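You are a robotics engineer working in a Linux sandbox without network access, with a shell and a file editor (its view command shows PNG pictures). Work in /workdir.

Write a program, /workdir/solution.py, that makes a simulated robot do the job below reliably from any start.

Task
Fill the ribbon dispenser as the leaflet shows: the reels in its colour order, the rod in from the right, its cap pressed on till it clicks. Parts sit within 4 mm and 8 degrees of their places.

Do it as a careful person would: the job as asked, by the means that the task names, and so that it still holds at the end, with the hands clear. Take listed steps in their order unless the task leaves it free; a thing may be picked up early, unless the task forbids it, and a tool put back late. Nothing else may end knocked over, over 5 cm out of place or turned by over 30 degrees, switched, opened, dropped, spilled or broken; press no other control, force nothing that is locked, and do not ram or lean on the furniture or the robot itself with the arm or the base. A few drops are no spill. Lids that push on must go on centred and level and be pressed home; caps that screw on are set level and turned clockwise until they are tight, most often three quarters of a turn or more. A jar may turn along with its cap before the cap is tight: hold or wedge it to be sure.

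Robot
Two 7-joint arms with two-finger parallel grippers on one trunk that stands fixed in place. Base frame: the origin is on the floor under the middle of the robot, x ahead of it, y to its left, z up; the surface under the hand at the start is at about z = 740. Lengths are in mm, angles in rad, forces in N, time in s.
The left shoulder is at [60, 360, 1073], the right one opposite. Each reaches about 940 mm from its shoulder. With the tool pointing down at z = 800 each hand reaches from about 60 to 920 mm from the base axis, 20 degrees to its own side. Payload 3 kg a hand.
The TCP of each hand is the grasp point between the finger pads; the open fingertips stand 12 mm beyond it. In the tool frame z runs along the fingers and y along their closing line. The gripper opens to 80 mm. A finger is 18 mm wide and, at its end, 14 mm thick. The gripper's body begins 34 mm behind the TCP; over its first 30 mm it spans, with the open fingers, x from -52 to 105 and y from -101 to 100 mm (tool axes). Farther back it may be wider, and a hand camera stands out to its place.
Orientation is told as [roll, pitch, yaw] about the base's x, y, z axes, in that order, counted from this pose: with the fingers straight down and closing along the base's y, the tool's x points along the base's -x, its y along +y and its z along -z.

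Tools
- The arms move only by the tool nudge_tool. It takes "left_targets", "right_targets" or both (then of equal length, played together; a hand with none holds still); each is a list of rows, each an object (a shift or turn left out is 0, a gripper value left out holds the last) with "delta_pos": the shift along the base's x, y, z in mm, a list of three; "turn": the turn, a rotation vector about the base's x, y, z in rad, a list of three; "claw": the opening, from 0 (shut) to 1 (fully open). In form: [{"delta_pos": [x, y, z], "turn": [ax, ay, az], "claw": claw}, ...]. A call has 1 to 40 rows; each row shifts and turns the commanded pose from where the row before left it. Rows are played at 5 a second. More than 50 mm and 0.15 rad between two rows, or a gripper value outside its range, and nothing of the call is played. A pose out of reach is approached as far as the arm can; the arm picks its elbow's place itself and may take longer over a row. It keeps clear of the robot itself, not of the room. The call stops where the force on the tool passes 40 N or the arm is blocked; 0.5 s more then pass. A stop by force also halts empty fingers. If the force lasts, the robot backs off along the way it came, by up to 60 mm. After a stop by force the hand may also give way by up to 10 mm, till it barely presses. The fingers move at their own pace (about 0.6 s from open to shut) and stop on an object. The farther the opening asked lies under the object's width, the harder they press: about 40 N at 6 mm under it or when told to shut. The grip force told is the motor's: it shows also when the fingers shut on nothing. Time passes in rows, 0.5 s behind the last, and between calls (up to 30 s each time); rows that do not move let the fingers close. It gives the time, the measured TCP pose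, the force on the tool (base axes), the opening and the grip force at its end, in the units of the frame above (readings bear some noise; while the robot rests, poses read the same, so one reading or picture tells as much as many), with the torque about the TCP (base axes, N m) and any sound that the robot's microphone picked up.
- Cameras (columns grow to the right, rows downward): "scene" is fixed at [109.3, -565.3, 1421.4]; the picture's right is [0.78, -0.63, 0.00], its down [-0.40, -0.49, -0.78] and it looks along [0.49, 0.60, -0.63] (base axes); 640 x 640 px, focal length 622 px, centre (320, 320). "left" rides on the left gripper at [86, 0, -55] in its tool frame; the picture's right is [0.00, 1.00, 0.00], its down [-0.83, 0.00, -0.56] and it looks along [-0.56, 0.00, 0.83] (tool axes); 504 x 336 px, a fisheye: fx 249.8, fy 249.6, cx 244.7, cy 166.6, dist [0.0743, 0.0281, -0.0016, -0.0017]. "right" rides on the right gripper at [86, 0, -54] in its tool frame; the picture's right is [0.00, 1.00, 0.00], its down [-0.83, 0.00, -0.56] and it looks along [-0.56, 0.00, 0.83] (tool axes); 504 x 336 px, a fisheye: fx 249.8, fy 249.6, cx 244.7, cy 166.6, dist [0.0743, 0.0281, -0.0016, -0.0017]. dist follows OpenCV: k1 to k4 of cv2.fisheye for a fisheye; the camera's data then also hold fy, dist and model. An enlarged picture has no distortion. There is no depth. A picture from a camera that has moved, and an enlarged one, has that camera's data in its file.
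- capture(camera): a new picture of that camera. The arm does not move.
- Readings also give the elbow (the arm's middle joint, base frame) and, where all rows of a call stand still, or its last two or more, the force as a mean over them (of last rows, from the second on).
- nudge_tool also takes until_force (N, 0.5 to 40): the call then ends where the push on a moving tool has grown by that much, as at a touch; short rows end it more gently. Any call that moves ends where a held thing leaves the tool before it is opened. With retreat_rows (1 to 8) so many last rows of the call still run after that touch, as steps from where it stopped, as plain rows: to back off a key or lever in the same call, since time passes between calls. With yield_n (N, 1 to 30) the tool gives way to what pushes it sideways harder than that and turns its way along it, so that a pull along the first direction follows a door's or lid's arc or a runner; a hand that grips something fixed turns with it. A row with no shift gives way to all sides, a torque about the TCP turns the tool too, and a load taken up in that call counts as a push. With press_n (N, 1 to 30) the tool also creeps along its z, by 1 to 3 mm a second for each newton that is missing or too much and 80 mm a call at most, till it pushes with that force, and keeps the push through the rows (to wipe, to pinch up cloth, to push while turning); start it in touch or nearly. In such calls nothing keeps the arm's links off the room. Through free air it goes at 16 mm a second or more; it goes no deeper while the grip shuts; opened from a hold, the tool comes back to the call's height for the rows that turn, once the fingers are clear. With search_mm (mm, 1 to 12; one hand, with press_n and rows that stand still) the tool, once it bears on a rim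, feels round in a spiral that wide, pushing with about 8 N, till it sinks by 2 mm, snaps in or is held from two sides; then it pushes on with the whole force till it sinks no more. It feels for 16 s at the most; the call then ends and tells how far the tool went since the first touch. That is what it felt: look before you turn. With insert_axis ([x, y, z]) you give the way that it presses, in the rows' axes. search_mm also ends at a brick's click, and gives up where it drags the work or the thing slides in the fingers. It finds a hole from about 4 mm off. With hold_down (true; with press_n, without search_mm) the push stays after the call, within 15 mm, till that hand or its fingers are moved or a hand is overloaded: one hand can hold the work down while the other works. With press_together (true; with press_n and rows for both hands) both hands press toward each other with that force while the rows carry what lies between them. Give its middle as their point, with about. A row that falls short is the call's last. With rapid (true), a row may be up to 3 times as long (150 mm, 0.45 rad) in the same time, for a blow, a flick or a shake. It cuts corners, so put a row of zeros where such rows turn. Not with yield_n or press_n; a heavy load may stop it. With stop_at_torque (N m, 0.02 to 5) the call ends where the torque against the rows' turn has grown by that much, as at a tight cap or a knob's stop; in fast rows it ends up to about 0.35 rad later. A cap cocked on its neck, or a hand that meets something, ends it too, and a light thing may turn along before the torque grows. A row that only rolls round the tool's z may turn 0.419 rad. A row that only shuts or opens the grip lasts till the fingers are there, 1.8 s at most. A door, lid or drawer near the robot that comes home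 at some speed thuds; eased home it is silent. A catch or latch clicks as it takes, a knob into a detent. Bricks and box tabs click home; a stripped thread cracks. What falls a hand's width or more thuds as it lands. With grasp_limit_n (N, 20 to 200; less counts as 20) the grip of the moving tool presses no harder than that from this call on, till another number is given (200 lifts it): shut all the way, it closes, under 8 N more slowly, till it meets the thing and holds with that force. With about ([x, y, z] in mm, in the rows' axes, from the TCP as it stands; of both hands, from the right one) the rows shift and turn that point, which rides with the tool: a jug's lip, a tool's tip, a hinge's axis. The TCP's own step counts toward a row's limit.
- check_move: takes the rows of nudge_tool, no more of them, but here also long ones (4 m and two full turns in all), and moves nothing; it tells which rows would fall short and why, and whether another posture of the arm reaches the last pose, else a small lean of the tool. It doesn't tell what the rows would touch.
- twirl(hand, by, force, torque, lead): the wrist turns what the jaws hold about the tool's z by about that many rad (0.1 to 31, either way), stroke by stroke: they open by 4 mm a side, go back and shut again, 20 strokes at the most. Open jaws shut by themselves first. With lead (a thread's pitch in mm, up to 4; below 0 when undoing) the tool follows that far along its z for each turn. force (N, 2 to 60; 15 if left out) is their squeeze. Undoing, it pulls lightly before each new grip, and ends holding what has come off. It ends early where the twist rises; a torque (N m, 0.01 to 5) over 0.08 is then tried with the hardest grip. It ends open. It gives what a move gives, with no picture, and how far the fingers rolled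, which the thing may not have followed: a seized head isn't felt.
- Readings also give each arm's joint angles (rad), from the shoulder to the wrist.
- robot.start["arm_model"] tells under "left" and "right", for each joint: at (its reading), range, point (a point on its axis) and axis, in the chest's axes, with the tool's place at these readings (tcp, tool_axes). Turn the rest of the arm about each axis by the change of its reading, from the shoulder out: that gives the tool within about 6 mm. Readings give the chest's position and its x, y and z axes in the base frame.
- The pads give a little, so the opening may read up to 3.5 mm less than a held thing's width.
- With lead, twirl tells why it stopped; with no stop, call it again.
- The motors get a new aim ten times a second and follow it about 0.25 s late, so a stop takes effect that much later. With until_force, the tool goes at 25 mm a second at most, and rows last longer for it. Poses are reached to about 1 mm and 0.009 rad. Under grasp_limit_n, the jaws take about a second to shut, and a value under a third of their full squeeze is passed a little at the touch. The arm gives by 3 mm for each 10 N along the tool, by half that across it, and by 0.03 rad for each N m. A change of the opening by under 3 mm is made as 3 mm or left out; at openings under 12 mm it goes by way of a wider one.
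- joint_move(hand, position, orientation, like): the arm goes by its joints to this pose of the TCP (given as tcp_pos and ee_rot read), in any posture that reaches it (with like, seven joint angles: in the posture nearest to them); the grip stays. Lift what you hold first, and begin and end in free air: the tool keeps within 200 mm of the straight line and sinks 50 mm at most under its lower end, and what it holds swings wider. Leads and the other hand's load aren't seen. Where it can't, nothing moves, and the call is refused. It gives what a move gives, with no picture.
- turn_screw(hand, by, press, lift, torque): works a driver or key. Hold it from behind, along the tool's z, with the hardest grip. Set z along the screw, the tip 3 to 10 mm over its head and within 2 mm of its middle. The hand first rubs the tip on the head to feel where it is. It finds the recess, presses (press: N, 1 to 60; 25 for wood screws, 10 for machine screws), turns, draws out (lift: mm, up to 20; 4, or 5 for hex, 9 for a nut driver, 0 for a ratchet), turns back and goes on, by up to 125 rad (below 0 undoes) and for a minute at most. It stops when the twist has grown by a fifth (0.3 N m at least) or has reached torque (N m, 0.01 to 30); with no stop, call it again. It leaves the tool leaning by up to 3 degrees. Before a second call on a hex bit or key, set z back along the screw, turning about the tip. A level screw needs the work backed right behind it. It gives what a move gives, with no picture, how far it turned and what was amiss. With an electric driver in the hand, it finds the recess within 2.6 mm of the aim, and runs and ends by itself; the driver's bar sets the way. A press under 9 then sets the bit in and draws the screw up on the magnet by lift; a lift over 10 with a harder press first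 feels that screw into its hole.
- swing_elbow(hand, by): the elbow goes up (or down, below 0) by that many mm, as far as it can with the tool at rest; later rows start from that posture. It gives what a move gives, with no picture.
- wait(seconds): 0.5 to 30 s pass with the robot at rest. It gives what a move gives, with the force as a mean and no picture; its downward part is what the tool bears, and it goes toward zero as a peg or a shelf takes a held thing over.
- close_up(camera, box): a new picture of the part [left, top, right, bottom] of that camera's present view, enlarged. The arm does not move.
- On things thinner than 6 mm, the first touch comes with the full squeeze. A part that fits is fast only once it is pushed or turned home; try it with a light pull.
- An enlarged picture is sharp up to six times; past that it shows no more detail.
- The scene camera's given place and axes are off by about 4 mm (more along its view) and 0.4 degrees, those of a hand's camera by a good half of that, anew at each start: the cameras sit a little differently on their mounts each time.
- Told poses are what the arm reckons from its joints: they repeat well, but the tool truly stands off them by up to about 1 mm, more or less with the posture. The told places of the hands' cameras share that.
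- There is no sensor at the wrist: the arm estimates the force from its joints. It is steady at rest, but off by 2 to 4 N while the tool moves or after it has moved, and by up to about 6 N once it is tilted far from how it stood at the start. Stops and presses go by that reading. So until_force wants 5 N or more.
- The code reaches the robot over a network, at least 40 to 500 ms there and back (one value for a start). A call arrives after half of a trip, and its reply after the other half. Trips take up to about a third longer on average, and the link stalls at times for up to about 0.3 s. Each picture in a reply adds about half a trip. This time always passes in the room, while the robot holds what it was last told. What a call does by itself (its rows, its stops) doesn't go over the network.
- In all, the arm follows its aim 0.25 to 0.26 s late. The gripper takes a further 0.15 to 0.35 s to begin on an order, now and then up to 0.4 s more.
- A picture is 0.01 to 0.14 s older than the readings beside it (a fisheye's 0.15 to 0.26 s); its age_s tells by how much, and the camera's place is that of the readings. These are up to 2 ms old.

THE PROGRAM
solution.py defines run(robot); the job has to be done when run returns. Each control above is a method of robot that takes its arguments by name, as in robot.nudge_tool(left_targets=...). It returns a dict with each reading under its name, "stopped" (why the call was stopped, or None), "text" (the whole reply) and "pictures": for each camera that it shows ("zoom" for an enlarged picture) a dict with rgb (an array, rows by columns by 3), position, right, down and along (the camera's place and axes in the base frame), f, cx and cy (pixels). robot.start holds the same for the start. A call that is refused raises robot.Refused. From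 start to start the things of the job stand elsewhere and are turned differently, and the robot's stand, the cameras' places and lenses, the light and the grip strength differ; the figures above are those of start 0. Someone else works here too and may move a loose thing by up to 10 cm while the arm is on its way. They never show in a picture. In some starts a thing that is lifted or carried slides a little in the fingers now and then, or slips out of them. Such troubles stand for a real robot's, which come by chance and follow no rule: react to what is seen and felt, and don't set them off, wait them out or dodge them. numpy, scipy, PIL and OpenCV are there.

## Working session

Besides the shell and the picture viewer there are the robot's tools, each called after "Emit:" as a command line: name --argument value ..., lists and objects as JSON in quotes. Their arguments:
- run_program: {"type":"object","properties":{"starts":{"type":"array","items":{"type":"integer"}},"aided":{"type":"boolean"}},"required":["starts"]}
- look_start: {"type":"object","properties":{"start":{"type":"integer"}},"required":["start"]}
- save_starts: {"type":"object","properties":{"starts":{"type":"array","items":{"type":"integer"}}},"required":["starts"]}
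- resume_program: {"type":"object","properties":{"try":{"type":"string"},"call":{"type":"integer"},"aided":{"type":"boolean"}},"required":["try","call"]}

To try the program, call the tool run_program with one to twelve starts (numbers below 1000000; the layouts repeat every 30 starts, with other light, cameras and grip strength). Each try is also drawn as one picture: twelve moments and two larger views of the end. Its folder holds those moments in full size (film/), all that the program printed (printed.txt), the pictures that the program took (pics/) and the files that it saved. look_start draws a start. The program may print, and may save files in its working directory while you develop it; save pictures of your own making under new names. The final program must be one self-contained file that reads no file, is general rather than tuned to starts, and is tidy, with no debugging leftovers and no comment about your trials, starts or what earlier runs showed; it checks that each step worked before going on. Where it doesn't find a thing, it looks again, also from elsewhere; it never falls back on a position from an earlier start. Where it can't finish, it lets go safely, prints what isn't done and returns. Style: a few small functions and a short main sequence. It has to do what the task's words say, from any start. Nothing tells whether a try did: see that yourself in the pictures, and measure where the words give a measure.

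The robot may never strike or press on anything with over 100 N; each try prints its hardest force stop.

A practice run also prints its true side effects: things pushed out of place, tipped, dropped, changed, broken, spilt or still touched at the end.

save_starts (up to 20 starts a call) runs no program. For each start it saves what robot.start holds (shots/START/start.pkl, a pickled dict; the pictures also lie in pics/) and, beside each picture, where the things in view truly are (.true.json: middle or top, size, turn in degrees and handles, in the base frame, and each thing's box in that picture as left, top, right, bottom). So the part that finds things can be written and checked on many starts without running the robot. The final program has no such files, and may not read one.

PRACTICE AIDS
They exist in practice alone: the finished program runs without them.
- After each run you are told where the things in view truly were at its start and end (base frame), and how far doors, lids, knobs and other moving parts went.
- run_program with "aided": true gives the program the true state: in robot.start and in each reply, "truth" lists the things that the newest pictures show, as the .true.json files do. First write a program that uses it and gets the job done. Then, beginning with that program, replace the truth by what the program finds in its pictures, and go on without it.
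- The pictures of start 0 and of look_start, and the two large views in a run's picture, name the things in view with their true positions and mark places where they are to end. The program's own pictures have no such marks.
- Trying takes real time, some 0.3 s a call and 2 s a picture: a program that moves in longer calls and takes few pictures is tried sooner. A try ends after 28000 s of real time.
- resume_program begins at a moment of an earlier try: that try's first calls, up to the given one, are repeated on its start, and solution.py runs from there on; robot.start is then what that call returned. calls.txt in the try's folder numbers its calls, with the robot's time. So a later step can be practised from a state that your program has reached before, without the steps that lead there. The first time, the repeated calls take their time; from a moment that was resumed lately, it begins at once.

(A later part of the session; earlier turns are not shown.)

Emit:
run_program --starts '[3,7,16,26,5,11,14,17,19,22,25,29]' --aided true

```text
start 3: the program ran to its end; ended at 887 s after 546 calls; force stops 0; side effects: none; picture: runs/019_start3/film.png
truly, at the start (base frame, mm): divider middle [585.0, 255.0, 771.0], turned -90.0 degrees; divider middle [585.0, 213.0, 771.0], turned -90.0 degrees; divider middle [585.0, 171.0, 771.0], turned -90.0 degrees; divider middle [585.0, 129.0, 771.0], turned -90.0 degrees; ribbon reel middle [785.0, -295.0, 758.0], turned -90.0 degrees; ribbon reel middle [754.0, 155.0, 758.0], turned 103.0 degrees; ribbon reel middle [701.0, 332.0, 757.0], turned -95.0 degrees; ribbon reel middle [756.0, -187.0, 758.0], turned -122.0 degrees; ribbon reel middle [815.0, 278.0, 758.0], turned 95.0 degrees; wooden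 rod middle [585.0, -223.0, 764.0], turned -86.0 degrees; end cap middle [552.0, 52.0, 757.0], turned 130.0 degrees; ribbon dispenser middle [710.0, -25.0, 775.0], turned -90.0 degrees; ribbon dispenser board middle [670.0, -25.0, 752.0], turned -90.0 degrees
truly, at the end (base frame, mm): divider middle [714.0, -70.0, 777.0], turned -90.0 degrees; divider middle [713.0, -42.0, 777.0], turned -90.0 degrees; divider middle [713.0, -15.0, 777.0], turned -90.0 degrees; divider middle [712.0, 13.0, 777.0], turned -90.0 degrees; ribbon reel middle [711.0, 27.0, 782.0], turned -179.0 degrees; ribbon reel middle [712.0, -1.0, 782.0], turned -180.0 degrees; ribbon reel middle [714.0, -28.0, 782.0], turned -180.0 degrees; ribbon reel middle [714.0, -56.0, 782.0], turned -180.0 degrees; ribbon reel middle [713.0, -83.0, 782.0], turned -180.0 degrees; wooden rod middle [713.0, -32.0, 781.0], turned -180.0 degrees; end cap middle [712.0, 56.0, 781.0], turned -179.0 degrees
The dispenser is filled: red, yellow, green, blue, pink

start 7: the program ran to its end; ended at 1149 s after 637 calls; force stops 0; side effects: none; picture: runs/019_start7/film.png
truly, at the start (base frame, mm): divider middle [535.0, 155.0, 771.0], turned -90.0 degrees; divider middle [535.0, 113.0, 771.0], turned -90.0 degrees; divider middle [535.0, 71.0, 771.0], turned -90.0 degrees; divider middle [535.0, 29.0, 771.0], turned -90.0 degrees; ribbon reel middle [735.0, -395.0, 758.0], turned -90.0 degrees; ribbon reel middle [692.0, 34.0, 758.0], turned 25.0 degrees; ribbon reel middle [607.0, 233.0, 756.0], turned -168.0 degrees; ribbon reel middle [709.0, -263.0, 758.0], turned 37.0 degrees; ribbon reel middle [723.0, 215.0, 758.0], turned -105.0 degrees; wooden rod middle [535.0, -323.0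, 764.0], turned -86.0 degrees; end cap middle [550.0, -64.0, 757.0], turned -153.0 degrees; ribbon dispenser middle [660.0, -125.0, 775.0], turned -90.0 degrees; ribbon dispenser board middle [620.0, -125.0, 752.0], turned -90.0 degrees
truly, at the end (base frame, mm): divider middle [665.0, -167.0, 777.0], turned -90.0 degrees; divider middle [665.0, -139.0, 777.0], turned -90.0 degrees; divider middle [665.0, -112.0, 777.0], turned -90.0 degrees; divider middle [665.0, -84.0, 777.0], turned -89.0 degrees; ribbon reel middle [666.0, -71.0, 782.0], turned 0.0 degrees; ribbon reel middle [663.0, -99.0, 782.0], turned -180.0 degrees; ribbon reel middle [663.0, -125.0, 782.0], turned 180.0 degrees; ribbon reel middle [665.0, -153.0, 782.0], turned -180.0 degrees; ribbon reel middle [666.0, -180.0, 782.0], turned -1.0 degrees; wooden rod middle [665.0, -128.0, 781.0], turned 50.0 degrees; end cap middle [665.0, -41.0, 781.0], turned 0.0 degrees
Mishap: the yellow reel slipped from the fingers
Mishap: the yellow reel slipped from the fingers
The dispenser is filled: red, yellow, green, blue, pink

start 16: the program ran to its end; ended at 1188 s after 625 calls; force stops 0; side effects: none; picture: runs/019_start16/film.png
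truly, at the start (base frame, mm): divider middle [585.0, 205.0, 771.0], turned -90.0 degrees; divider middle [585.0, 163.0, 771.0], turned -90.0 degrees; divider middle [585.0, 121.0, 771.0], turned -90.0 degrees; divider middle [585.0, 79.0, 771.0], turned -90.0 degrees; ribbon reel middle [785.0, -345.0, 758.0], turned -90.0 degrees; ribbon reel middle [802.0, 72.0, 758.0], turned -172.0 degrees; ribbon reel middle [703.0, 203.0, 758.0], turned 151.0 degrees; ribbon reel middle [738.0, -227.0, 758.0], turned -154.0 degrees; ribbon reel middle [827.0, 207.0, 756.0], turned 38.0 degrees; wooden rod middle [585.0, -273.0, 764.0], turned -85.0 degrees; end cap middle [603.0, -121.0, 757.0], turned 4.0 degrees; ribbon dispenser middle [710.0, -75.0, 775.0], turned -90.0 degrees; ribbon dispenser board middle [670.0, -75.0, 752.0], turned -90.0 degrees
truly, at the end (base frame, mm): divider middle [712.0, -119.0, 777.0], turned -90.0 degrees; divider middle [712.0, -91.0, 777.0], turned -90.0 degrees; divider middle [711.0, -64.0, 777.0], turned -90.0 degrees; divider middle [711.0, -36.0, 777.0], turned -90.0 degrees; ribbon reel middle [713.0, -23.0, 782.0], turned -180.0 degrees; ribbon reel middle [709.0, -51.0, 782.0], turned -180.0 degrees; ribbon reel middle [712.0, -78.0, 782.0], turned -179.0 degrees; ribbon reel middle [709.0, -105.0, 782.0], turned -180.0 degrees; ribbon reel middle [712.0, -132.0, 782.0], turned -179.0 degrees; wooden rod middle [712.0, -81.0, 781.0], turned -180.0 degrees; end cap middle [711.0, 7.0, 781.0], turned -180.0 degrees
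Mishap: the red reel slipped from the fingers
Mishap: the green reel slipped from the fingers
The dispenser is filled: red, yellow, green, blue, pink

start 26: the program ran to its end; ended at 1476 s after 804 calls; force stops 0; side effects: none; picture: runs/019_start26/film.png
truly, at the start (base frame, mm): divider middle [585.0, 355.0, 771.0], turned -90.0 degrees; divider middle [585.0, 313.0, 771.0], turned -90.0 degrees; divider middle [585.0, 271.0, 771.0], turned -90.0 degrees; divider middle [585.0, 229.0, 771.0], turned -90.0 degrees; ribbon reel middle [859.0, -178.0, 750.0], turned 7.0 degrees; ribbon reel middle [802.0, 200.0, 758.0], turned -163.0 degrees; ribbon reel middle [667.0, 407.0, 758.0], turned -173.0 degrees; ribbon reel middle [780.0, -57.0, 758.0], turned 101.0 degrees; ribbon reel middle [766.0, 408.0, 758.0], turned 141.0 degrees; wooden rod middle [585.0, -123.0, 764.0], turned -87.0 degrees; end cap middle [593.0, 169.0, 757.0], turned 150.0 degrees; ribbon dispenser middle [710.0, 75.0, 775.0], turned -90.0 degrees; ribbon dispenser board middle [670.0, 75.0, 752.0], turned -90.0 degrees
truly, at the end (base frame, mm): divider middle [599.0, 89.0, 777.0], turned -119.0 degrees; divider middle [612.0, 114.0, 777.0], turned -119.0 degrees; divider middle [626.0, 137.0, 777.0], turned -119.0 degrees; divider middle [639.0, 162.0, 777.0], turned -119.0 degrees; ribbon reel middle [644.0, 172.0, 782.0], turned -29.0 degrees; ribbon reel middle [632.0, 148.0, 782.0], turned -29.0 degrees; ribbon reel middle [618.0, 124.0, 782.0], turned 151.0 degrees; ribbon reel middle [604.0, 100.0, 782.0], turned -29.0 degrees; ribbon reel middle [591.0, 77.0, 782.0], turned -29.0 degrees; wooden rod middle [617.0, 122.0, 781.0], turned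 -7.0 degrees; end cap middle [659.0, 199.0, 781.0], turned 151.0 degrees; jute twine middle [1180.0, -355.0, 777.0], turned 90.0 degrees; ribbon dispenser middle [619.0, 126.0, 775.0], turned -119.0 degrees
Mishap: the dispenser is not where it was seen
While putting down: the cap has turned in the fingers
Mishap: the dispenser is not where it was seen

start 5: the program ran to its end; ended at 983 s after 547 calls; force stops 0; side effects: none; picture: runs/019_start5/film.png
truly, at the start (base frame, mm): divider middle [385.0, 355.0, 771.0], turned -90.0 degrees; divider middle [385.0, 313.0, 771.0], turned -90.0 degrees; divider middle [385.0, 271.0, 771.0], turned -90.0 degrees; divider middle [385.0, 229.0, 771.0], turned -90.0 degrees; ribbon reel middle [585.0, -195.0, 758.0], turned -90.0 degrees; ribbon reel middle [612.0, 143.0, 758.0], turned -179.0 degrees; ribbon reel middle [478.0, 224.0, 758.0], turned -121.0 degrees; ribbon reel middle [611.0, -119.0, 758.0], turned -95.0 degrees; ribbon reel middle [575.0, 345.0, 758.0], turned -90.0 degrees; wooden rod middle [385.0, -123.0, 764.0], turned -85.0 degrees; end cap middle [377.0, 7.0, 757.0], turned 145.0 degrees; ribbon dispenser middle [510.0, 75.0, 775.0], turned -90.0 degrees; ribbon dispenser board middle [470.0, 75.0, 752.0], turned -90.0 degrees; ribbon dispenser leaflet middle [785.0, 32.0, 873.0], turned -89.0 degrees
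truly, at the end (base frame, mm): divider middle [513.0, 33.0, 777.0], turned -90.0 degrees; divider middle [513.0, 61.0, 777.0], turned -90.0 degrees; divider middle [513.0, 88.0, 777.0], turned -89.0 degrees; divider middle [512.0, 116.0, 777.0], turned -90.0 degrees; ribbon reel middle [510.0, 129.0, 782.0], turned -179.0 degrees; ribbon reel middle [514.0, 102.0, 782.0], turned 1.0 degrees; ribbon reel middle [513.0, 76.0, 782.0], turned -179.0 degrees; ribbon reel middle [513.0, 48.0, 782.0], turned -179.0 degrees; ribbon reel middle [512.0, 20.0, 782.0], turned 1.0 degrees; wooden rod middle [513.0, 72.0, 781.0], turned 1.0 degrees; end cap middle [512.0, 159.0, 781.0], turned -179.0 degrees
The dispenser is filled: red, yellow, green, blue, pink

start 11: the program ran to its end; ended at 1073 s after 554 calls; force stops 0; side effects: none; picture: runs/019_start11/film.png
truly, at the start (base frame, mm): divider middle [435.0, 355.0, 771.0], turned -90.0 degrees; divider middle [435.0, 313.0, 771.0], turned -90.0 degrees; divider middle [435.0, 271.0, 771.0], turned -90.0 degrees; divider middle [435.0, 229.0, 771.0], turned -90.0 degrees; ribbon reel middle [612.0, -177.0, 758.0], turned -13.0 degrees; ribbon reel middle [588.0, 233.0, 758.0], turned 75.0 degrees; ribbon reel middle [554.0, 368.0, 758.0], turned -74.0 degrees; ribbon reel middle [627.0, -88.0, 758.0], turned 61.0 degrees; ribbon reel middle [642.0, 367.0, 758.0], turned 89.0 degrees; wooden rod middle [435.0, -123.0, 764.0], turned -86.0 degrees; end cap middle [437.0, 23.0, 757.0], turned -91.0 degrees; ribbon dispenser middle [560.0, 75.0, 775.0], turned -90.0 degrees; ribbon dispenser board middle [520.0, 75.0, 752.0], turned -90.0 degrees; ribbon dispenser leaflet middle [839.0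, 64.0, 873.0], turned -88.0 degrees
truly, at the end (base frame, mm): divider middle [435.0, 355.0, 771.0], turned -90.0 degrees; divider middle [435.0, 313.0, 771.0], turned -90.0 degrees; divider middle [435.0, 271.0, 771.0], turned -90.0 degrees; divider middle [563.0, 80.0, 756.0], turned 161.0 degrees; ribbon reel middle [612.0, -177.0, 758.0], turned -13.0 degrees; ribbon reel middle [588.0, 233.0, 758.0], turned 74.0 degrees; ribbon reel middle [554.0, 368.0, 758.0], turned -74.0 degrees; ribbon reel middle [627.0, -88.0, 758.0], turned 61.0 degrees; ribbon reel middle [642.0, 367.0, 758.0], turned 88.0 degrees; wooden rod middle [435.0, -123.0, 764.0], turned -85.0 degrees; end cap middle [437.0, 23.0, 757.0], turned -91.0 degrees
Mishap: the divider slipped from the fingers
Mishap: the fingers missed the divider
Mishap: the right hand fell short

start 14: the program ran to its end; ended at 992 s after 587 calls; force stops 0; side effects: none; picture: runs/019_start14/film.png
truly, at the start (base frame, mm): divider middle [385.0, 355.0, 771.0], turned -90.0 degrees; divider middle [385.0, 313.0, 771.0], turned -90.0 degrees; divider middle [385.0, 271.0, 771.0], turned -90.0 degrees; divider middle [385.0, 229.0, 771.0], turned -90.0 degrees; ribbon reel middle [585.0, -195.0, 758.0], turned -90.0 degrees; ribbon reel middle [580.0, 228.0, 758.0], turned 8.0 degrees; ribbon reel middle [470.0, 423.0, 758.0], turned 140.0 degrees; ribbon reel middle [557.0, -53.0, 758.0], turned 87.0 degrees; ribbon reel middle [604.0, 419.0, 758.0], turned -115.0 degrees; wooden rod middle [385.0, -123.0, 764.0], turned -86.0 degrees; end cap middle [364.0, 87.0, 757.0], turned -166.0 degrees; ribbon dispenser middle [510.0, 75.0, 775.0], turned -90.0 degrees; ribbon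 dispenser leaflet middle [776.0, 15.0, 873.0], turned -97.0 degrees; ribbon dispenser board middle [470.0, 75.0, 752.0], turned -90.0 degrees
truly, at the end (base frame, mm): divider middle [518.0, 34.0, 777.0], turned -90.0 degrees; divider middle [518.0, 61.0, 777.0], turned -90.0 degrees; divider middle [518.0, 89.0, 777.0], turned -90.0 degrees; divider middle [518.0, 116.0, 777.0], turned -91.0 degrees; ribbon reel middle [516.0, 131.0, 782.0], turned -180.0 degrees; ribbon reel middle [518.0, 101.0, 782.0], turned 179.0 degrees; ribbon reel middle [517.0, 75.0, 782.0], turned -1.0 degrees; ribbon reel middle [516.0, 48.0, 782.0], turned 0.0 degrees; ribbon reel middle [517.0, 19.0, 782.0], turned 179.0 degrees; wooden rod middle [518.0, 72.0, 781.0], turned 72.0 degrees; end cap middle [518.0, 159.0, 781.0], turned 180.0 degrees
Mishap: the divider does not go in
The dispenser is filled: red, yellow, green, blue, pink

start 17: the program ran to its end; ended at 1008 s after 578 calls; force stops 0; side effects: none; picture: runs/019_start17/film.png
truly, at the start (base frame, mm): divider middle [485.0, 255.0, 771.0], turned -90.0 degrees; divider middle [485.0, 213.0, 771.0], turned -90.0 degrees; divider middle [485.0, 171.0, 771.0], turned -90.0 degrees; divider middle [485.0, 129.0, 771.0], turned -90.0 degrees; ribbon reel middle [645.0, -291.0, 758.0], turned -141.0 degrees; ribbon reel middle [642.0, 141.0, 758.0], turned 123.0 degrees; ribbon reel middle [585.0, 235.0, 758.0], turned -90.0 degrees; ribbon reel middle [654.0, -153.0, 758.0], turned -75.0 degrees; ribbon reel middle [719.0, 272.0, 758.0], turned -93.0 degrees; wooden rod middle [485.0, -223.0, 764.0], turned -86.0 degrees; end cap middle [475.0, 68.0, 757.0], turned 71.0 degrees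; ribbon dispenser middle [610.0, -25.0, 775.0], turned -90.0 degrees; ribbon dispenser leaflet middle [863.0, -55.0, 873.0], turned -86.0 degrees; ribbon dispenser board middle [570.0, -25.0, 752.0], turned -90.0 degrees
truly, at the end (base frame, mm): divider middle [612.0, -65.0, 777.0], turned -89.0 degrees; divider middle [612.0, -37.0, 777.0], turned -89.0 degrees; divider middle [611.0, -10.0, 777.0], turned -89.0 degrees; divider middle [612.0, 18.0, 777.0], turned -89.0 degrees; ribbon reel middle [611.0, 31.0, 782.0], turned -179.0 degrees; ribbon reel middle [613.0, 4.0, 782.0], turned 1.0 degrees; ribbon reel middle [610.0, -23.0, 782.0], turned 1.0 degrees; ribbon reel middle [611.0, -50.0, 782.0], turned -179.0 degrees; ribbon reel middle [614.0, -78.0, 782.0], turned 1.0 degrees; wooden rod middle [612.0, -27.0, 781.0], turned 15.0 degrees; end cap middle [611.0, 60.0, 781.0], turned -179.0 degrees
The dispenser is filled: red, yellow, green, blue, pink

start 19: the program ran to its end; ended at 965 s after 616 calls; force stops 0; side effects: none; picture: runs/019_start19/film.png
truly, at the start (base frame, mm): divider middle [535.0, 305.0, 771.0], turned -90.0 degrees; divider middle [535.0, 263.0, 771.0], turned -90.0 degrees; divider middle [535.0, 221.0, 771.0], turned -90.0 degrees; divider middle [535.0, 179.0, 771.0], turned -90.0 degrees; ribbon reel middle [735.0, -245.0, 758.0], turned -90.0 degrees; ribbon reel middle [711.0, 232.0, 758.0], turned -108.0 degrees; ribbon reel middle [595.0, 379.0, 757.0], turned -103.0 degrees; ribbon reel middle [697.0, -123.0, 758.0], turned 47.0 degrees; ribbon reel middle [706.0, 367.0, 758.0], turned -85.0 degrees; wooden rod middle [535.0, -173.0, 764.0], turned -87.0 degrees; end cap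 middle [548.0, 94.0, 757.0], turned -131.0 degrees; ribbon dispenser board middle [620.0, 25.0, 752.0], turned -90.0 degrees; ribbon dispenser middle [660.0, 25.0, 775.0], turned -90.0 degrees
truly, at the end (base frame, mm): divider middle [660.0, -17.0, 777.0], turned -89.0 degrees; divider middle [660.0, 11.0, 777.0], turned -90.0 degrees; divider middle [660.0, 39.0, 777.0], turned -90.0 degrees; divider middle [659.0, 66.0, 777.0], turned -89.0 degrees; ribbon reel middle [658.0, 79.0, 782.0], turned -179.0 degrees; ribbon reel middle [660.0, 52.0, 782.0], turned 1.0 degrees; ribbon reel middle [659.0, 25.0, 782.0], turned -179.0 degrees; ribbon reel middle [661.0, -1.0, 782.0], turned 0.0 degrees; ribbon reel middle [658.0, -30.0, 782.0], turned 1.0 degrees; wooden rod middle [660.0, 21.0, 781.0], turned 70.0 degrees; end cap middle [659.0, 109.0, 781.0], turned 1.0 degrees
Mishap: the fingers missed the green reel
The dispenser is filled: red, yellow, green, blue, pink

start 22: the program ran to its end; ended at 1174 s after 646 calls; force stops 0; side effects: none; picture: runs/019_start22/film.png
truly, at the start (base frame, mm): divider middle [585.0, 305.0, 771.0], turned -90.0 degrees; divider middle [585.0, 263.0, 771.0], turned -90.0 degrees; divider middle [585.0, 221.0, 771.0], turned -90.0 degrees; divider middle [585.0, 179.0, 771.0], turned -90.0 degrees; ribbon reel middle [753.0, -243.0, 758.0], turned 24.0 degrees; ribbon reel middle [751.0, 189.0, 758.0], turned 167.0 degrees; ribbon reel middle [630.0, 371.0, 758.0], turned 20.0 degrees; ribbon reel middle [770.0, -153.0, 758.0], turned -57.0 degrees; ribbon reel middle [775.0, 295.0, 758.0], turned -90.0 degrees; wooden rod middle [585.0, -173.0, 764.0], turned -87.0 degrees; end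 cap middle [522.0, 38.0, 757.0], turned 129.0 degrees; ribbon dispenser middle [710.0, 25.0, 775.0], turned -90.0 degrees; ribbon dispenser board middle [670.0, 25.0, 752.0], turned -90.0 degrees
truly, at the end (base frame, mm): divider middle [716.0, -18.0, 777.0], turned -88.0 degrees; divider middle [715.0, 9.0, 777.0], turned -88.0 degrees; divider middle [714.0, 37.0, 777.0], turned -88.0 degrees; divider middle [714.0, 64.0, 777.0], turned -88.0 degrees; ribbon reel middle [713.0, 78.0, 782.0], turned -178.0 degrees; ribbon reel middle [715.0, 51.0, 782.0], turned 2.0 degrees; ribbon reel middle [714.0, 24.0, 782.0], turned -178.0 degrees; ribbon reel middle [714.0, -4.0, 782.0], turned -178.0 degrees; ribbon reel middle [714.0, -33.0, 782.0], turned 2.0 degrees; wooden rod middle [715.0, 20.0, 781.0], turned 2.0 degrees; end cap middle [712.0, 108.0, 781.0], turned -178.0 degrees
Mishap: the divider slipped from the fingers
Mishap: the red reel has moved
The dispenser is filled: red, yellow, green, blue, pink

start 25: the program ran to its end; ended at 944 s after 569 calls; force stops 0; side effects: none; picture: runs/019_start25/film.png
truly, at the start (base frame, mm): divider middle [585.0, 305.0, 771.0], turned -90.0 degrees; divider middle [585.0, 263.0, 771.0], turned -90.0 degrees; divider middle [585.0, 221.0, 771.0], turned -90.0 degrees; divider middle [585.0, 179.0, 771.0], turned -90.0 degrees; ribbon reel middle [815.0, -240.0, 758.0], turned 3.0 degrees; ribbon reel middle [775.0, 195.0, 758.0], turned -90.0 degrees; ribbon reel middle [700.0, 329.0, 758.0], turned -91.0 degrees; ribbon reel middle [810.0, -62.0, 758.0], turned -83.0 degrees; ribbon reel middle [822.0, 380.0, 756.0], turned -168.0 degrees; wooden rod middle [585.0,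 -173.0, 764.0], turned -85.0 degrees; end cap middle [543.0, 67.0, 757.0], turned 33.0 degrees; ribbon dispenser board middle [670.0, 25.0, 752.0], turned -90.0 degrees; ribbon dispenser middle [710.0, 25.0, 775.0], turned -90.0 degrees
truly, at the end (base frame, mm): divider middle [712.0, -16.0, 777.0], turned -90.0 degrees; divider middle [713.0, 12.0, 777.0], turned -90.0 degrees; divider middle [713.0, 39.0, 777.0], turned -90.0 degrees; divider middle [713.0, 67.0, 777.0], turned -90.0 degrees; ribbon reel middle [712.0, 80.0, 782.0], turned 0.0 degrees; ribbon reel middle [711.0, 52.0, 782.0], turned 0.0 degrees; ribbon reel middle [711.0, 26.0, 782.0], turned -1.0 degrees; ribbon reel middle [713.0, -1.0, 782.0], turned -180.0 degrees; ribbon reel middle [711.0, -29.0, 782.0], turned 179.0 degrees; wooden rod middle [713.0, 22.0, 781.0], turned 0.0 degrees; end cap middle [713.0, 110.0, 781.0], turned 180.0 degrees
The dispenser is filled: red, yellow, green, blue, pink

start 29: the program ran to its end; ended at 1013 s after 611 calls; force stops 0; side effects: none; picture: runs/019_start29/film.png
truly, at the start (base frame, mm): divider middle [585.0, 305.0, 771.0], turned -90.0 degrees; divider middle [585.0, 263.0, 771.0], turned -90.0 degrees; divider middle [585.0, 221.0, 771.0], turned -90.0 degrees; divider middle [585.0, 179.0, 771.0], turned -90.0 degrees; ribbon reel middle [815.0, -235.0, 758.0], turned 73.0 degrees; ribbon reel middle [754.0, 204.0, 758.0], turned 50.0 degrees; ribbon reel middle [685.0, 285.0, 758.0], turned -90.0 degrees; ribbon reel middle [805.0, -86.0, 758.0], turned 162.0 degrees; ribbon reel middle [735.0, 386.0, 756.0], turned 125.0 degrees; wooden rod middle [585.0, -173.0, 764.0], turned -86.0 degrees;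 end cap middle [546.0, 8.0, 757.0], turned -107.0 degrees; ribbon dispenser board middle [670.0, 25.0, 752.0], turned -90.0 degrees; ribbon dispenser middle [710.0, 25.0, 775.0], turned -90.0 degrees
truly, at the end (base frame, mm): divider middle [585.0, 305.0, 771.0], turned -90.0 degrees; divider middle [610.0, 86.0, 750.0], turned 86.0 degrees; divider middle [711.0, 39.0, 777.0], turned -90.0 degrees; divider middle [711.0, 67.0, 777.0], turned -90.0 degrees; ribbon reel middle [815.0, -235.0, 758.0], turned 73.0 degrees; ribbon reel middle [754.0, 204.0, 758.0], turned 50.0 degrees; ribbon reel middle [685.0, 285.0, 758.0], turned -90.0 degrees; ribbon reel middle [805.0, -86.0, 758.0], turned 162.0 degrees; ribbon reel middle [735.0, 386.0, 756.0], turned 126.0 degrees; wooden rod middle [585.0, -173.0, 764.0], turned -85.0 degrees; end cap middle [546.0, 8.0, 757.0], turned -107.0 degrees
Mishap: the divider slipped from the fingers
Mishap: there is no way to take the divider
Mishap: there is no way to take the divider
Mishap: there is no way to take the divider
Mishap: there is no way to take the divider
Mishap: there is no way to take the divider
Not done: divider, divider, red reel, yellow reel, green reel, blue reel, pink reel, rod, cap
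```

```bash
cd /workdir; grep -n "PRINT\|FALLEN" runs/019_start26/log.txt | cut -c1-200; awk '/SEATED rod/{f=1} f' runs/019_start26/log.txt | head -70 | cut -c1-220
```

```text
390:[563 t1051 cpu42] PRINT Mishap: the dispenser is not where it was seen
393:[565 t1056 cpu42] PRINT While putting down: the cap has turned in the fingers
408:[580 t1079 cpu43] PRINT Mishap: the dispenser is not where it was seen
423:[625 t1155 cpu69] FALLEN False [-51.9 126.2  10.5 -30.   -0.2   0.1] err [  1.    1.  -21.9] (y151.0 t90)
[500 t931 cpu40] SEATED rod [ -0.1 -83.9  33.6  -0.    0.    2.1] apart 5.7
[502 t937 cpu40] untwist right [0.281, 0.55, 0.091, 1.548, 0.871, 0.963, 1.421] [0.148, -0.192, -0.065, 2.426, -0.021, 0.906, 0.096] None
[503 t937 cpu40] PLAN cap left hand [592.2 169.1 765.1   0.7 -29.    0. ] to [712.1 168.9 781.8  91.   61.    0. ] final w 22
[506 t943 cpu40] watch left ok pic 506 cap black q 0.97 at [592.9 168.8 758.1 -88.7   0.   89.9] moved 0.9 err [-0.1 -0.2  1.1] (y150.0 t0)
[510 t949 cpu40]   aim [0.  0.1 0.3] [0.3 0.  0.4]
[511 t952 cpu40]   feel left 0.0 [0.  0.6 0.7] F [ 1.2 -0.1 -0.1]
[514 t957 cpu40]   aim [0.  0.2 0.3] [-0.2  0.   0. ]
[515 t959 cpu40] took cap gap 21.0 [592.9 169.  765.9   0.5 -29.    0.2]
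[517 t966 cpu41] watch left ok pic 517 dispenser white q 0.94 at [713.8  76.4 748.6   0.9   0.    0. ] moved 1.0 err [-0.2 -1.6  0.6] (y-89.0 t0)
[518 t966 cpu41] hold pic 518 cap black q 0.80 at [712.8 179.8 842.6   0.9   1.   -2.4] moved 1.6 err [ 0.8 -1.2  1.6] (y-179.0 t90)
[518 t966 cpu41]   grip [-0.7  9.  -0.7 89.7 58.7 -0.3] gap 21.0
[522 t977 cpu41] watch right ok pic 522 rod wood q 0.68 at [715.2  -6.4 781.8   1.1  -0.1   3.2] moved 3.1 err [-0.3 -0.6  5.4] (y-74.0 t90)
[526 t983 cpu41]   aim [-0.2 -0.7 -0.5] [-0.   0.   0.2]
[527 t987 cpu41]   feel left 0.0 [-0.5  1.1 -0.7] F [ 2.2 -4.3  1.1]
[528 t988 cpu41]   aim [ 0.1 -0.2 -0.3] [-0.   0.  -0.2]
[529 t990 cpu41] took rod gap 20.6 [715.4 -14.5 783.7 -89.   45.   -0.2]
[530 t990 cpu41] watch left ok pic 530 dispenser white q 0.94 at [713.8  76.3 749.    0.9  -0.   -0.1] moved 0.4 err [-0.2 -1.7  1. ] (y-89.0 t0)
[531 t990 cpu41] hold pic 531 cap black q 0.75 at [712.1 180.8 782.2   0.9   0.7  -0.4] moved 0.4 err [ 1.1 -1.2  1.2] (y-175.0 t88)
[531 t990 cpu41]   grip [-0.7  9.3 -0.5 90.1 58.8 -0.3] gap 21.0
[533 t994 cpu41]   aim [0.  0.3 0.3] [ 0.1 -0.2  0.1]
[534 t999 cpu41] nudge_tool ['left_targets'] stopped in row 23 (left hand): the force on the tool changed by as much as was asked; the commanded pose now l ('left', [711.8, 168.5, 782.5], [3.1, 0.9, -0.6], 21.0)
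[534 t999 cpu41]   feel left 6.8 [-0.   6.8  0.1] F [ 3.1  0.9 -0.6]
[535 t1001 cpu41] squeeze 1.5 (array([711.7, 168.2, 782.8]), array([ 3.8,  2.8, -0.5])) (array([716.5, -17.5, 783.9]), array([ 0.7, -6.6,  0.6]))
[536 t1003 cpu41] squeeze 1.5 (array([712. , 168.3, 782.9]), array([ 4.2,  5.2, -0.6])) (array([717. , -17.4, 784.2]), array([ 1.1, -9.4,  0.5]))
[537 t1004 cpu41] squeeze 1.5 (array([712.5, 168.1, 782.8]), array([ 3.4,  7.3, -0.1])) (array([717.4, -17.4, 784.2]), array([  0.7, -11.5,   0.9]))
[538 t1006 cpu41] nudge_tool ['left_targets', 'right_targets'] heard: snap ('left', [712.8, 167.9, 783.2], [3.9, 9.4, 0.8], 21.0) ('right', [717.7, -16.6, 783.5], [0.1, -14.0, 1.2], 20.6)
[538 t1006 cpu41] squeeze 1.5 (array([712.8, 167.9, 783.2]), array([3.9, 9.4, 0.8])) (array([717.7, -16.6, 783.5]), array([  0.1, -14. ,   1.2]))
[539 t1008 cpu41] squeeze -1.5 (array([712.4, 167.6, 782.7]), array([3.3, 7.4, 0.9])) (array([716.8, -17.1, 783.4]), array([  1.1, -10.9,   0.6]))
[540 t1009 cpu41] squeeze -1.5 (array([712.2, 168. , 782.7]), array([3.4, 4.6, 1.2])) (array([716.7, -16.7, 783.4]), array([ 1.3, -8.7,  0.8]))
[541 t1011 cpu41] squeeze -1.5 (array([711.9, 167.7, 782.5]), array([3.5, 2.2, 1.5])) (array([716.4, -16.9, 783.5]), array([ 1.2, -6.4,  0.4]))
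[541 t1011 cpu41] release [711.9 167.7 782.5  90.9  58.7  -0.4] F [3.5 2.2 1.5]
[543 t1014 cpu41] release [716.4 -16.9 783.5 -88.9  44.8  -0.2] F [ 1.2 -6.4  0.4]
[545 t1017 cpu41] locate dispenser
[546 t1017 cpu41] watch left ok pic 546 dispenser white q 0.94 at [714.6  75.  748.6   1.2   0.    0. ] moved 1.6 err [-0.4 -1.1  0.6] (y-89.0 t0)
[546 t1017 cpu41] locate cap
[547 t1017 cpu41] watch left ok pic 547 cap black q 0.64 at [712.2 159.9 786.8   0.9  34.9  -0.6] moved 4.3 err [ 0.2 -1.1  5.8] (y-179.0 t90)
[549 t1024 cpu41] untwist right [0.211, 0.557, 0.176, 1.553, 0.834, 0.939, 1.422] [0.066, -0.194, 0.014, 2.428, 0.005, 0.906, 0.073] None
[551 t1029 cpu41] untwist left [-0.806, 0.777, 1.103, 1.806, 0.471, 0.822, 1.374] [-0.126, -0.155, -0.122, 2.388, -0.019, 0.904, -0.237] None
[552 t1029 cpu41] PLAN cap left hand [712.  167.4 789.8  91.3  45.    0. ] to [712.6 166.5 785.6  91.2  45.    0. ] final w 22
[555 t1038 cpu41] watch left ok pic 555 cap black q 0.85 at [712.8 160.4 781.6   1.3   9.    0.2] moved 5.3 err [ 0.8 -0.6  0.6] (y-179.0 t90)
[557 t1041 cpu41]   aim [0.2 0.3 0. ] [ 0.  -0.1 -0.1]
[558 t1045 cpu41]   feel left 0.0 [0.1 0.3 0.5] F [ 1.5 -1.   0.1]
[559 t1046 cpu41]   aim [ 0.1 -0.  -0.5] [ 0.   0.2 -0.2]
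[560 t1048 cpu41] took cap gap 21.0 [712.6 167.7 784.2  91.4  44.7   0. ]
[562 t1051 cpu41] watch left FAIL pic 562 dispenser white q 0.19 0.26 0.22 0.22 at [724.7  94.4 745.6  -7.    0.    0. ] moved 2.5 err [  9.7  -9.6 -29.4] (y-88.0 t23)
[563 t1051 cpu42] search pic 563 dispenser white q 0.32 0.28 0.25 0.24 at [725.4  99.9 746.2  -6.9   0.    0. ] moved 8.2 err [ 10.4  -4.1 -28.8] (y-88.0 t23)
[563 t1051 cpu42] MISHAP in fit the dispenser is not where it was seen
[563 t1051 cpu42] PRINT Mishap: the dispenser is not where it was seen
[565 t1056 cpu42] hold pic 565 cap black q 0.66 at [661.2 200.  781.9 -29.   -0.4   3.1] moved 1.4 err [ 1.2 -0.   0.9] (y150.0 t90)
[565 t1056 cpu42]   grip [-0.6  7.2  1.3 90.3 48.3  0. ] gap 21.0
[565 t1056 cpu42] PRINT While putting down: the cap has turned in the fingers
[566 t1058 cpu42] nudge_tool ['left_targets'] stopped in row 2 (left hand): the force on the tool changed by as much as was asked; the commanded pose now li ('left', [664.0, 206.3, 783.7], [2.2, -0.4, 0.8], 21.0)
[566 t1058 cpu42]   feel left 43.7 [-0.1 -0.2 43.7] F [ 2.2 -0.4  0.8]
[566 t1058 cpu42] release [664.  206.3 783.7  60.9  45.3  -0.3] F [ 2.2 -0.4  0.8]
[568 t1061 cpu42] locate cap
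[569 t1061 cpu42] watch left ok pic 569 cap black q 0.85 at [660.6 199.8 781.1 -28.9   1.2   2.2] moved 1.1 err [ 0.6 -0.2  0.1] (y151.0 t90)
[570 t1061 cpu42] PLAN cap left hand [664.2 206.4 784.1  60.8  45.   -0.3] to [712.6 166.5 785.6  91.2  45.    0. ] final w 22
[573 t1066 cpu42] watch left ok pic 573 cap black q 0.81 at [660.6 199.5 782.3 -29.1  -2.5   1.5] moved 1.4 err [ 0.6 -0.5  1.3] (y151.0 t90)
[574 t1068 cpu42]   aim [-0.  -0.2  0.3] [-0.3 -0.4  0.1]
[575 t1072 cpu42]   feel left 0.0 [-0.4  0.3  0.8] F [ 1.7 -0.3 -0.4]
[576 t1073 cpu42]   aim [-0.1  0.2 -0.2] [-0.   0.3  0.1]
[577 t1075 cpu42] took cap gap 21.3 [664.3 206.  785.1  61.2  44.9   0.2]
[579 t1079 cpu43] watch left FAIL pic 579 dispenser white q 0.22 0.28 0.23 0.21 at [724.1  96.9 745.9  -7.3   0.    0. ] moved 14.4 err [  9.1  -9.1 -29.1] (y-89.0 t23)
[580 t1079 cpu43] search pic 580 dispenser white q 0.24 0.29 0.25 0.25 at [724.3  96.3 746.1  -7.3   0.    0. ] moved 4.2 err [  9.3  -9.7 -28.9] (y-89.0 t23)
[580 t1079 cpu43] MISHAP in fit the dispenser is not where it was seen
[580 t1079 cpu43] PRINT Mishap: the dispenser is not where it was seen
[582 t1084 cpu43] hold pic 582 cap black q 0.76 at [661.2 201.3 779.  -28.7  -0.9   3.9] moved 3.4 err [ 1.2  0.3 -2. ] (y150.0 t91)
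[582 t1084 cpu43]   grip [-0.4  5.9  4.9 90.3 49.2  0.5] gap 21.3
[584 t1087 cpu43] nudge_tool ['left_targets'] stopped in row 4 (left hand): the force on the tool changed by as much as was asked; the commanded pose now li ('left', [663.1, 206.1, 784.0], [3.1, -1.0, 0.3], 21.3)
[584 t1087 cpu43]   feel left 25.1 [ 0.6  0.8 25.1] F [ 3.1 -1.   0.3]
```

View /workdir/runs/019_start26/film.png

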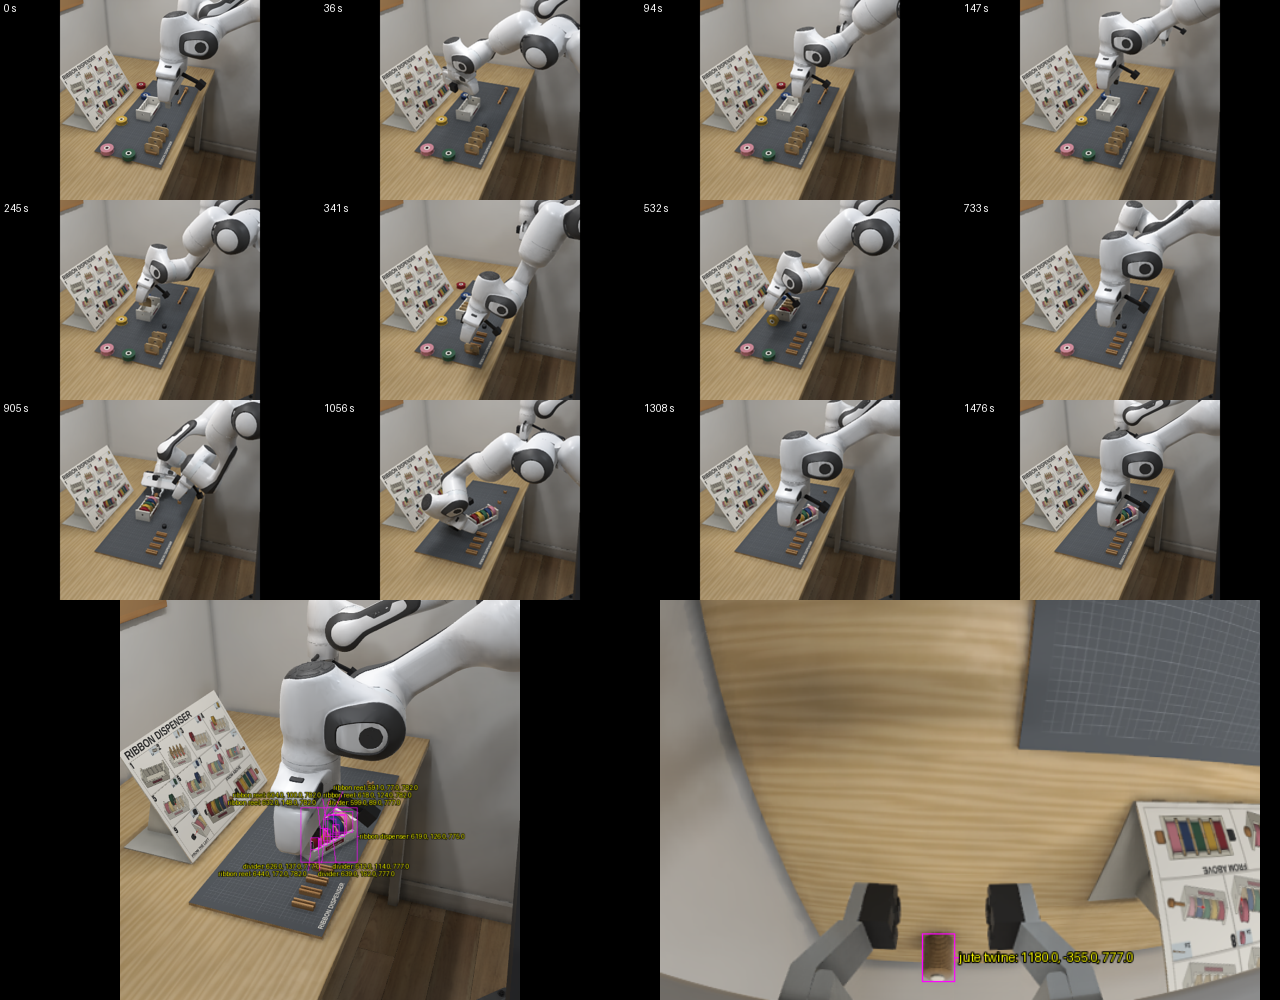

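```bash
cd /workdir && awk '/PLAN divider/{f=1} f' runs/019_start11/log.txt | head -64 | cut -c1-230
```

```text
[111 t190 cpu29] PLAN divider left hand [435.  229.2 792.6   0.1  14.9   0. ] to [560.1 115.5 797.   -0.1  15.    0. ] final w 4
[114 t196 cpu29] watch left ok pic 114 divider wood q 0.92 at [434.6 229.5 773.    0.1  -0.1  -0. ] moved 0.5 err [-0.4  0.5  2. ] (y-90.0 t0)
[115 t197 cpu29]   aim [-0.1  0.  -0.1] [ 0.1 -0.   0.1]
[116 t201 cpu29]   feel left 0.0 [ 0.6 -0.3  0.3] F [ 0.8 -2.7  0.5]
[119 t205 cpu29]   aim [ 0.1 -0.1  0.1] [ 0.1 -0.   0.1]
[120 t206 cpu29] took divider gap 3.6 [434.7 229.3 792.6   0.2  14.9   0. ]
[122 t212 cpu29] nudge_tool ['left_targets'] stopped in row 7 (left hand): the held thing left the tool; the commanded pose is now the measured one ('left', [561.3, 115.2, 857.3], [0.5, -1.8, 0.6], 0.0)
[122 t212 cpu29] MISHAP in fit the divider slipped from the fingers
[122 t212 cpu29] PRINT Mishap: the divider slipped from the fingers
[122 t212 cpu29] locate divider
[123 t212 cpu29] watch left ok pic 123 dispenser white q 0.73 0.73 0.73 0.73 at [560.2  75.1 748.4  -0.   -0.   -0. ] moved 13.9 err [0.2 0.1 0.4] (y-90.0 t0)
[141 t237 cpu50] FALLEN True [ -6.9  50.6  37.7 -30.1  32.5 -47.4] err [ 0.3 -0.3  1.1] (y-90.0 t55)
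[143 t263 cpu50] untwist left [1.309, 0.293, -0.67, 1.894, -0.234, 1.199, 2.058] [-0.07, -0.159, -0.173, 2.389, -0.03, 0.909, -0.216] None
[144 t263 cpu50] PLAN divider right hand [527.8 136.7 807.8 -58.8  -3.4  34.9] to [457.8 163.5 800.7   1.2  -3.4  34.9] regrasp w 47
[147 t272 cpu50] watch right ok pic 147 divider wood q 0.95 at [552.3 124.7 785.6 -30.6  32.3 -47.5] moved 1.5 err [-0.7 -1.3  0.6] (y-90.0 t55)
[148 t274 cpu50]   aim [-0.1 -0.4  0.2] [ 0.  -0.1 -0.2]
[149 t277 cpu50]   feel left 0.0 [ 0.2 -0.1  0.2] F [ 0.4  2.  -1.2]
[150 t279 cpu50]   aim [ 0.2 -0.2  0. ] [-0.1  0.   0.3]
[152 t284 cpu50] MISHAP in take the fingers missed the divider
[152 t284 cpu50] MISHAP in fit the fingers missed the divider
[152 t284 cpu50] PRINT Mishap: the fingers missed the divider
[152 t284 cpu50] locate divider
[153 t284 cpu50] watch right FAIL pic 153 divider wood q 0.27 at [553.9 128.7 785.1 -35.5  35.7 -51. ] moved 4.8 err [-9.1 48.7 29.1] (y161.0 t90)
[156 t289 cpu50] watch right FAIL pic 156 divider wood q 0.09 at [554.6 123.2 778.3 -31.4  33.3 -49.9] moved 6.8 err [-8.4 43.2 22.3] (y161.0 t90)
[159 t292 cpu50] watch right FAIL pic 159 divider wood q 0.11 at [552.6 123.  784.2 -34.8  31.2 -49.1] moved 2.4 err [-10.4  43.   28.2] (y161.0 t90)
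[162 t296 cpu51] watch right FAIL pic 162 divider wood q 0.19 at [557.4 132.2 785.  -32.5  34.3 -52.2] moved 7.9 err [-5.6 52.2 29. ] (y161.0 t90)
[163 t296 cpu51] watch right ok pic 163 dispenser white q 0.90 at [563.8  75.7 748.   -3.5  -0.    0. ] moved 8.1 err [-0.2 -1.3 -0. ] (y-93.0 t0)
[165 t301 cpu51] untwist right [0.812, 0.241, -0.033, 2.049, 0.023, 0.412, -0.019] [0.047, -0.194, 0.024, 2.429, 0.007, 0.904, 0.066] None
[183 t326 cpu72] FALLEN False [-14.5  48.2  37.6 -27.   32.3 -47.5] err [-10.7  44.7  29.6] (y161.0 t90)
[184 t326 cpu74] search pic 184 divider wood q 0.23 0.36 0.33 0.31 at [389.7 312.5 771.4 -71.2  -1.3   3.2] moved 3.2 err [-45.3  -0.5   0.4] (y-90.0 t0)
[187 t355 cpu74] watch left FAIL pic 187 divider wood q 0.13 0.33 0.24 0.24 at [415.1 318.7 772.8   0.3  -0.5   0.6] moved 1.9 err [-19.9   5.7   1.8] (y-90.0 t0)
[189 t360 cpu74] untwist left [0.976, -0.757, -0.826, 2.698, -0.6, 1.098, 0.611] [-0.115, -0.157, -0.127, 2.389, -0.024, 0.908, -0.225] None
[192 t364 cpu75] watch left FAIL pic 192 divider wood q 0.11 0.27 0.27 0.24 at [368.  321.3 773.4 -90.2   0.4   4.1] moved 10.2 err [-67.    8.3   2.4] (y-90.0 t0)
[195 t369 cpu77] search pic 195 divider wood q 0.66 0.64 0.59 0.59 at [366.7 147.5 764.4  89.3  -0.2  -1.9] moved 2.0 err [ -68.3 -123.5   -6.6] (y-90.0 t0)
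[198 t374 cpu78] watch left FAIL pic 198 divider wood q 0.13 0.45 0.44 0.44 at [357.1 123.7 755.4  88.5   3.5   1.7] moved 10.0 err [ -77.9 -147.3  -15.6] (y-90.0 t0)
[201 t379 cpu79] watch left FAIL pic 201 divider wood q 0.16 0.50 0.48 0.42 at [357.2 170.  767.3  90.    0.7  -2.6] moved 4.2 err [ -77.8 -101.    -3.7] (y-90.0 t0)
[202 t379 cpu79] watch left FAIL pic 202 divider wood q 0.15 0.51 0.47 0.46 at [356.3 157.3 769.1 -90.1  -1.    1.6] moved 6.1 err [ -78.7 -113.7   -1.9] (y-90.0 t0)
[205 t384 cpu80] watch left FAIL pic 205 divider wood q 0.13 0.46 0.43 0.41 at [352.2 154.  730.4  90.2  -0.7  85.2] moved 13.9 err [ -82.8 -117.   -40.6] (y-90.0 t0)
[208 t389 cpu81] watch left FAIL pic 208 divider wood q 0.15 0.50 0.48 0.43 at [356.  153.1 770.   89.7   1.9  -1.6] moved 7.4 err [ -79.  -117.9   -1. ] (y-90.0 t0)
[211 t394 cpu82] search pic 211 divider wood q 0.34 0.41 0.37 0.35 at [675.5 -71.2 765.1  89.7   0.4  -0.7] moved 1.8 err [ 112.5 -151.2    9.1] (y161.0 t90)
[214 t400 cpu83] watch left FAIL pic 214 divider wood q 0.32 0.30 0.30 0.27 at [671.3 -67.4 770.3  88.8   2.2  -3.6] moved 6.4 err [ 108.3 -147.4   14.3] (y161.0 t90)
[216 t405 cpu83] untwist left [0.208, 0.45, 0.431, 1.777, -0.187, 0.531, -0.079] [-0.173, -0.162, -0.072, 2.396, -0.009, 0.899, -0.237] None
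[219 t410 cpu83] watch right FAIL pic 219 divider wood q 0.31 0.49 0.41 0.40 at [667.6 -52.8 777.6  89.3   0.9   2.5] moved 6.9 err [ 104.6 -132.8   21.6] (y161.0 t90)
[220 t410 cpu84] watch right FAIL pic 220 divider wood q 0.30 0.48 0.43 0.39 at [671.8 -62.5 773.7 -91.6  -2.2  -5.1] moved 5.5 err [ 108.8 -142.5   17.7] (y161.0 t90)
[223 t413 cpu84] watch right FAIL pic 223 divider wood q 0.25 0.47 0.45 0.37 at [664.7 -61.2 780.4  87.5   2.8   0.5] moved 10.1 err [ 101.7 -141.2   24.4] (y161.0 t90)
[226 t417 cpu85] watch right FAIL pic 226 divider wood q 0.32 0.38 0.34 0.34 at [668.  -64.3 784.2  90.6  -3.    0.1] moved 14.0 err [ 105.  -144.3   28.2] (y161.0 t90)
[229 t422 cpu87] search pic 229 divider wood q 0.31 0.44 0.43 0.40 at [366.6 126.7 762.6 -94.3  -1.    3.1] moved 4.1 err [ -68.4 -144.3   -8.4] (y-90.0 t0)
[232 t428 cpu87] watch right FAIL pic 232 divider wood q 0.10 0.54 0.52 0.44 at [356.6 121.9 761.   90.1  -0.8  -1.1] moved 3.0 err [ -78.4 -149.1  -10. ] (y-90.0 t0)
[235 t432 cpu88] watch right FAIL pic 235 divider wood q 0.12 0.47 0.47 0.45 at [349.4 106.4 746.3 -91.2  -1.2  83.4] moved 7.5 err [ -85.6 -164.6  -24.7] (y-90.0 t0)
[238 t437 cpu89] watch right FAIL pic 238 divider wood q 0.16 0.54 0.51 0.50 at [666.5  30.6 774.8  89.1   0.8  -4.6] moved 5.7 err [103.5 -49.4  18.8] (y161.0 t90)
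[241 t441 cpu89] watch right FAIL pic 241 divider wood q 0.13 0.35 0.31 0.30 at [673.4  65.7 768.2  91.8  -2.8  -2. ] moved 5.9 err [110.4 -14.3  12.2] (y161.0 t90)
[244 t447 cpu90] search pic 244 divider wood q 0.45 0.45 0.44 0.43 at [671.6 197.5 771.3  90.6  -1.3  -2.7] moved 3.0 err [108.6 117.5  15.3] (y161.0 t90)
[247 t452 cpu91] watch right FAIL pic 247 divider wood q 0.30 0.41 0.38 0.30 at [694.6 180.2 763.1  91.9  -0.3  -1.8] moved 2.2 err [131.6 100.2   7.1] (y161.0 t90)
[250 t457 cpu92] watch right FAIL pic 250 divider wood q 0.46 0.52 0.51 0.50 at [666.2 175.4 777.7  87.2   3.5  -0.4] moved 7.6 err [103.2  95.4  21.7] (y161.0 t90)
[251 t457 cpu92] watch right FAIL pic 251 divider wood q 0.38 0.55 0.54 0.49 at [666.6 200.1 777.  -91.7  -2.3   1. ] moved 6.5 err [103.6 120.1  21. ] (y161.0 t90)
[254 t462 cpu93] watch right FAIL pic 254 divider wood q 0.29 0.35 0.35 0.33 at [704.7 216.9 744.1  -0.5   0.7  88.8] moved 2.8 err [141.7 136.9 -11.9] (y161.0 t90)
[256 t468 cpu93] untwist right [0.271, 0.86, 0.724, 1.244, -0.682, 0.812, 0.281] [0.03, -0.197, 0.044, 2.431, 0.012, 0.906, 0.065] None
[259 t472 cpu93] watch left FAIL pic 259 divider wood q 0.33 0.37 0.33 0.32 at [670.7 223.7 777.9  90.2  -0.4   1.3] moved 6.6 err [107.7 143.7  21.9] (y161.0 t90)
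[262 t478 cpu95] search pic 262 divider wood q 0.21 0.28 0.24 0.23 at [367.7 327.5 764.1  90.3   0.1  -0.3] moved 1.2 err [-67.3  14.5  -6.9] (y-90.0 t0)
[265 t483 cpu96] search pic 265 divider wood q 0.15 0.29 0.29 0.28 at [671.7 155.2 773.6  90.   -0.1  -0.2] moved 2.3 err [108.7  75.2  17.6] (y161.0 t90)
[267 t487 cpu96] untwist left [-0.119, 0.23, -0.106, 1.902, 0.03, 1.011, -0.305] [-0.122, -0.155, -0.119, 2.388, -0.019, 0.911, -0.232] None
[270 t490 cpu97] search pic 270 divider wood q 0.13 0.44 0.43 0.37 at [671.9   9.3 771.2 -89.    0.6   4.4] moved 4.2 err [108.9 -70.7  15.2] (y161.0 t90)
[273 t497 cpu98] watch right FAIL pic 273 divider wood q 0.43 0.49 0.48 0.46 at [663.3  30.7 782.1 -93.6  -4.   -0.4] moved 12.2 err [100.3 -49.3  26.1] (y161.0 t90)
[276 t501 cpu99] watch right FAIL pic 276 divider wood q 0.29 0.33 0.32 0.32 at [694.6  -1.3 767.  -86.2   2.    0.5] moved 7.0 err [131.6 -81.3  11. ] (y161.0 t90)
```

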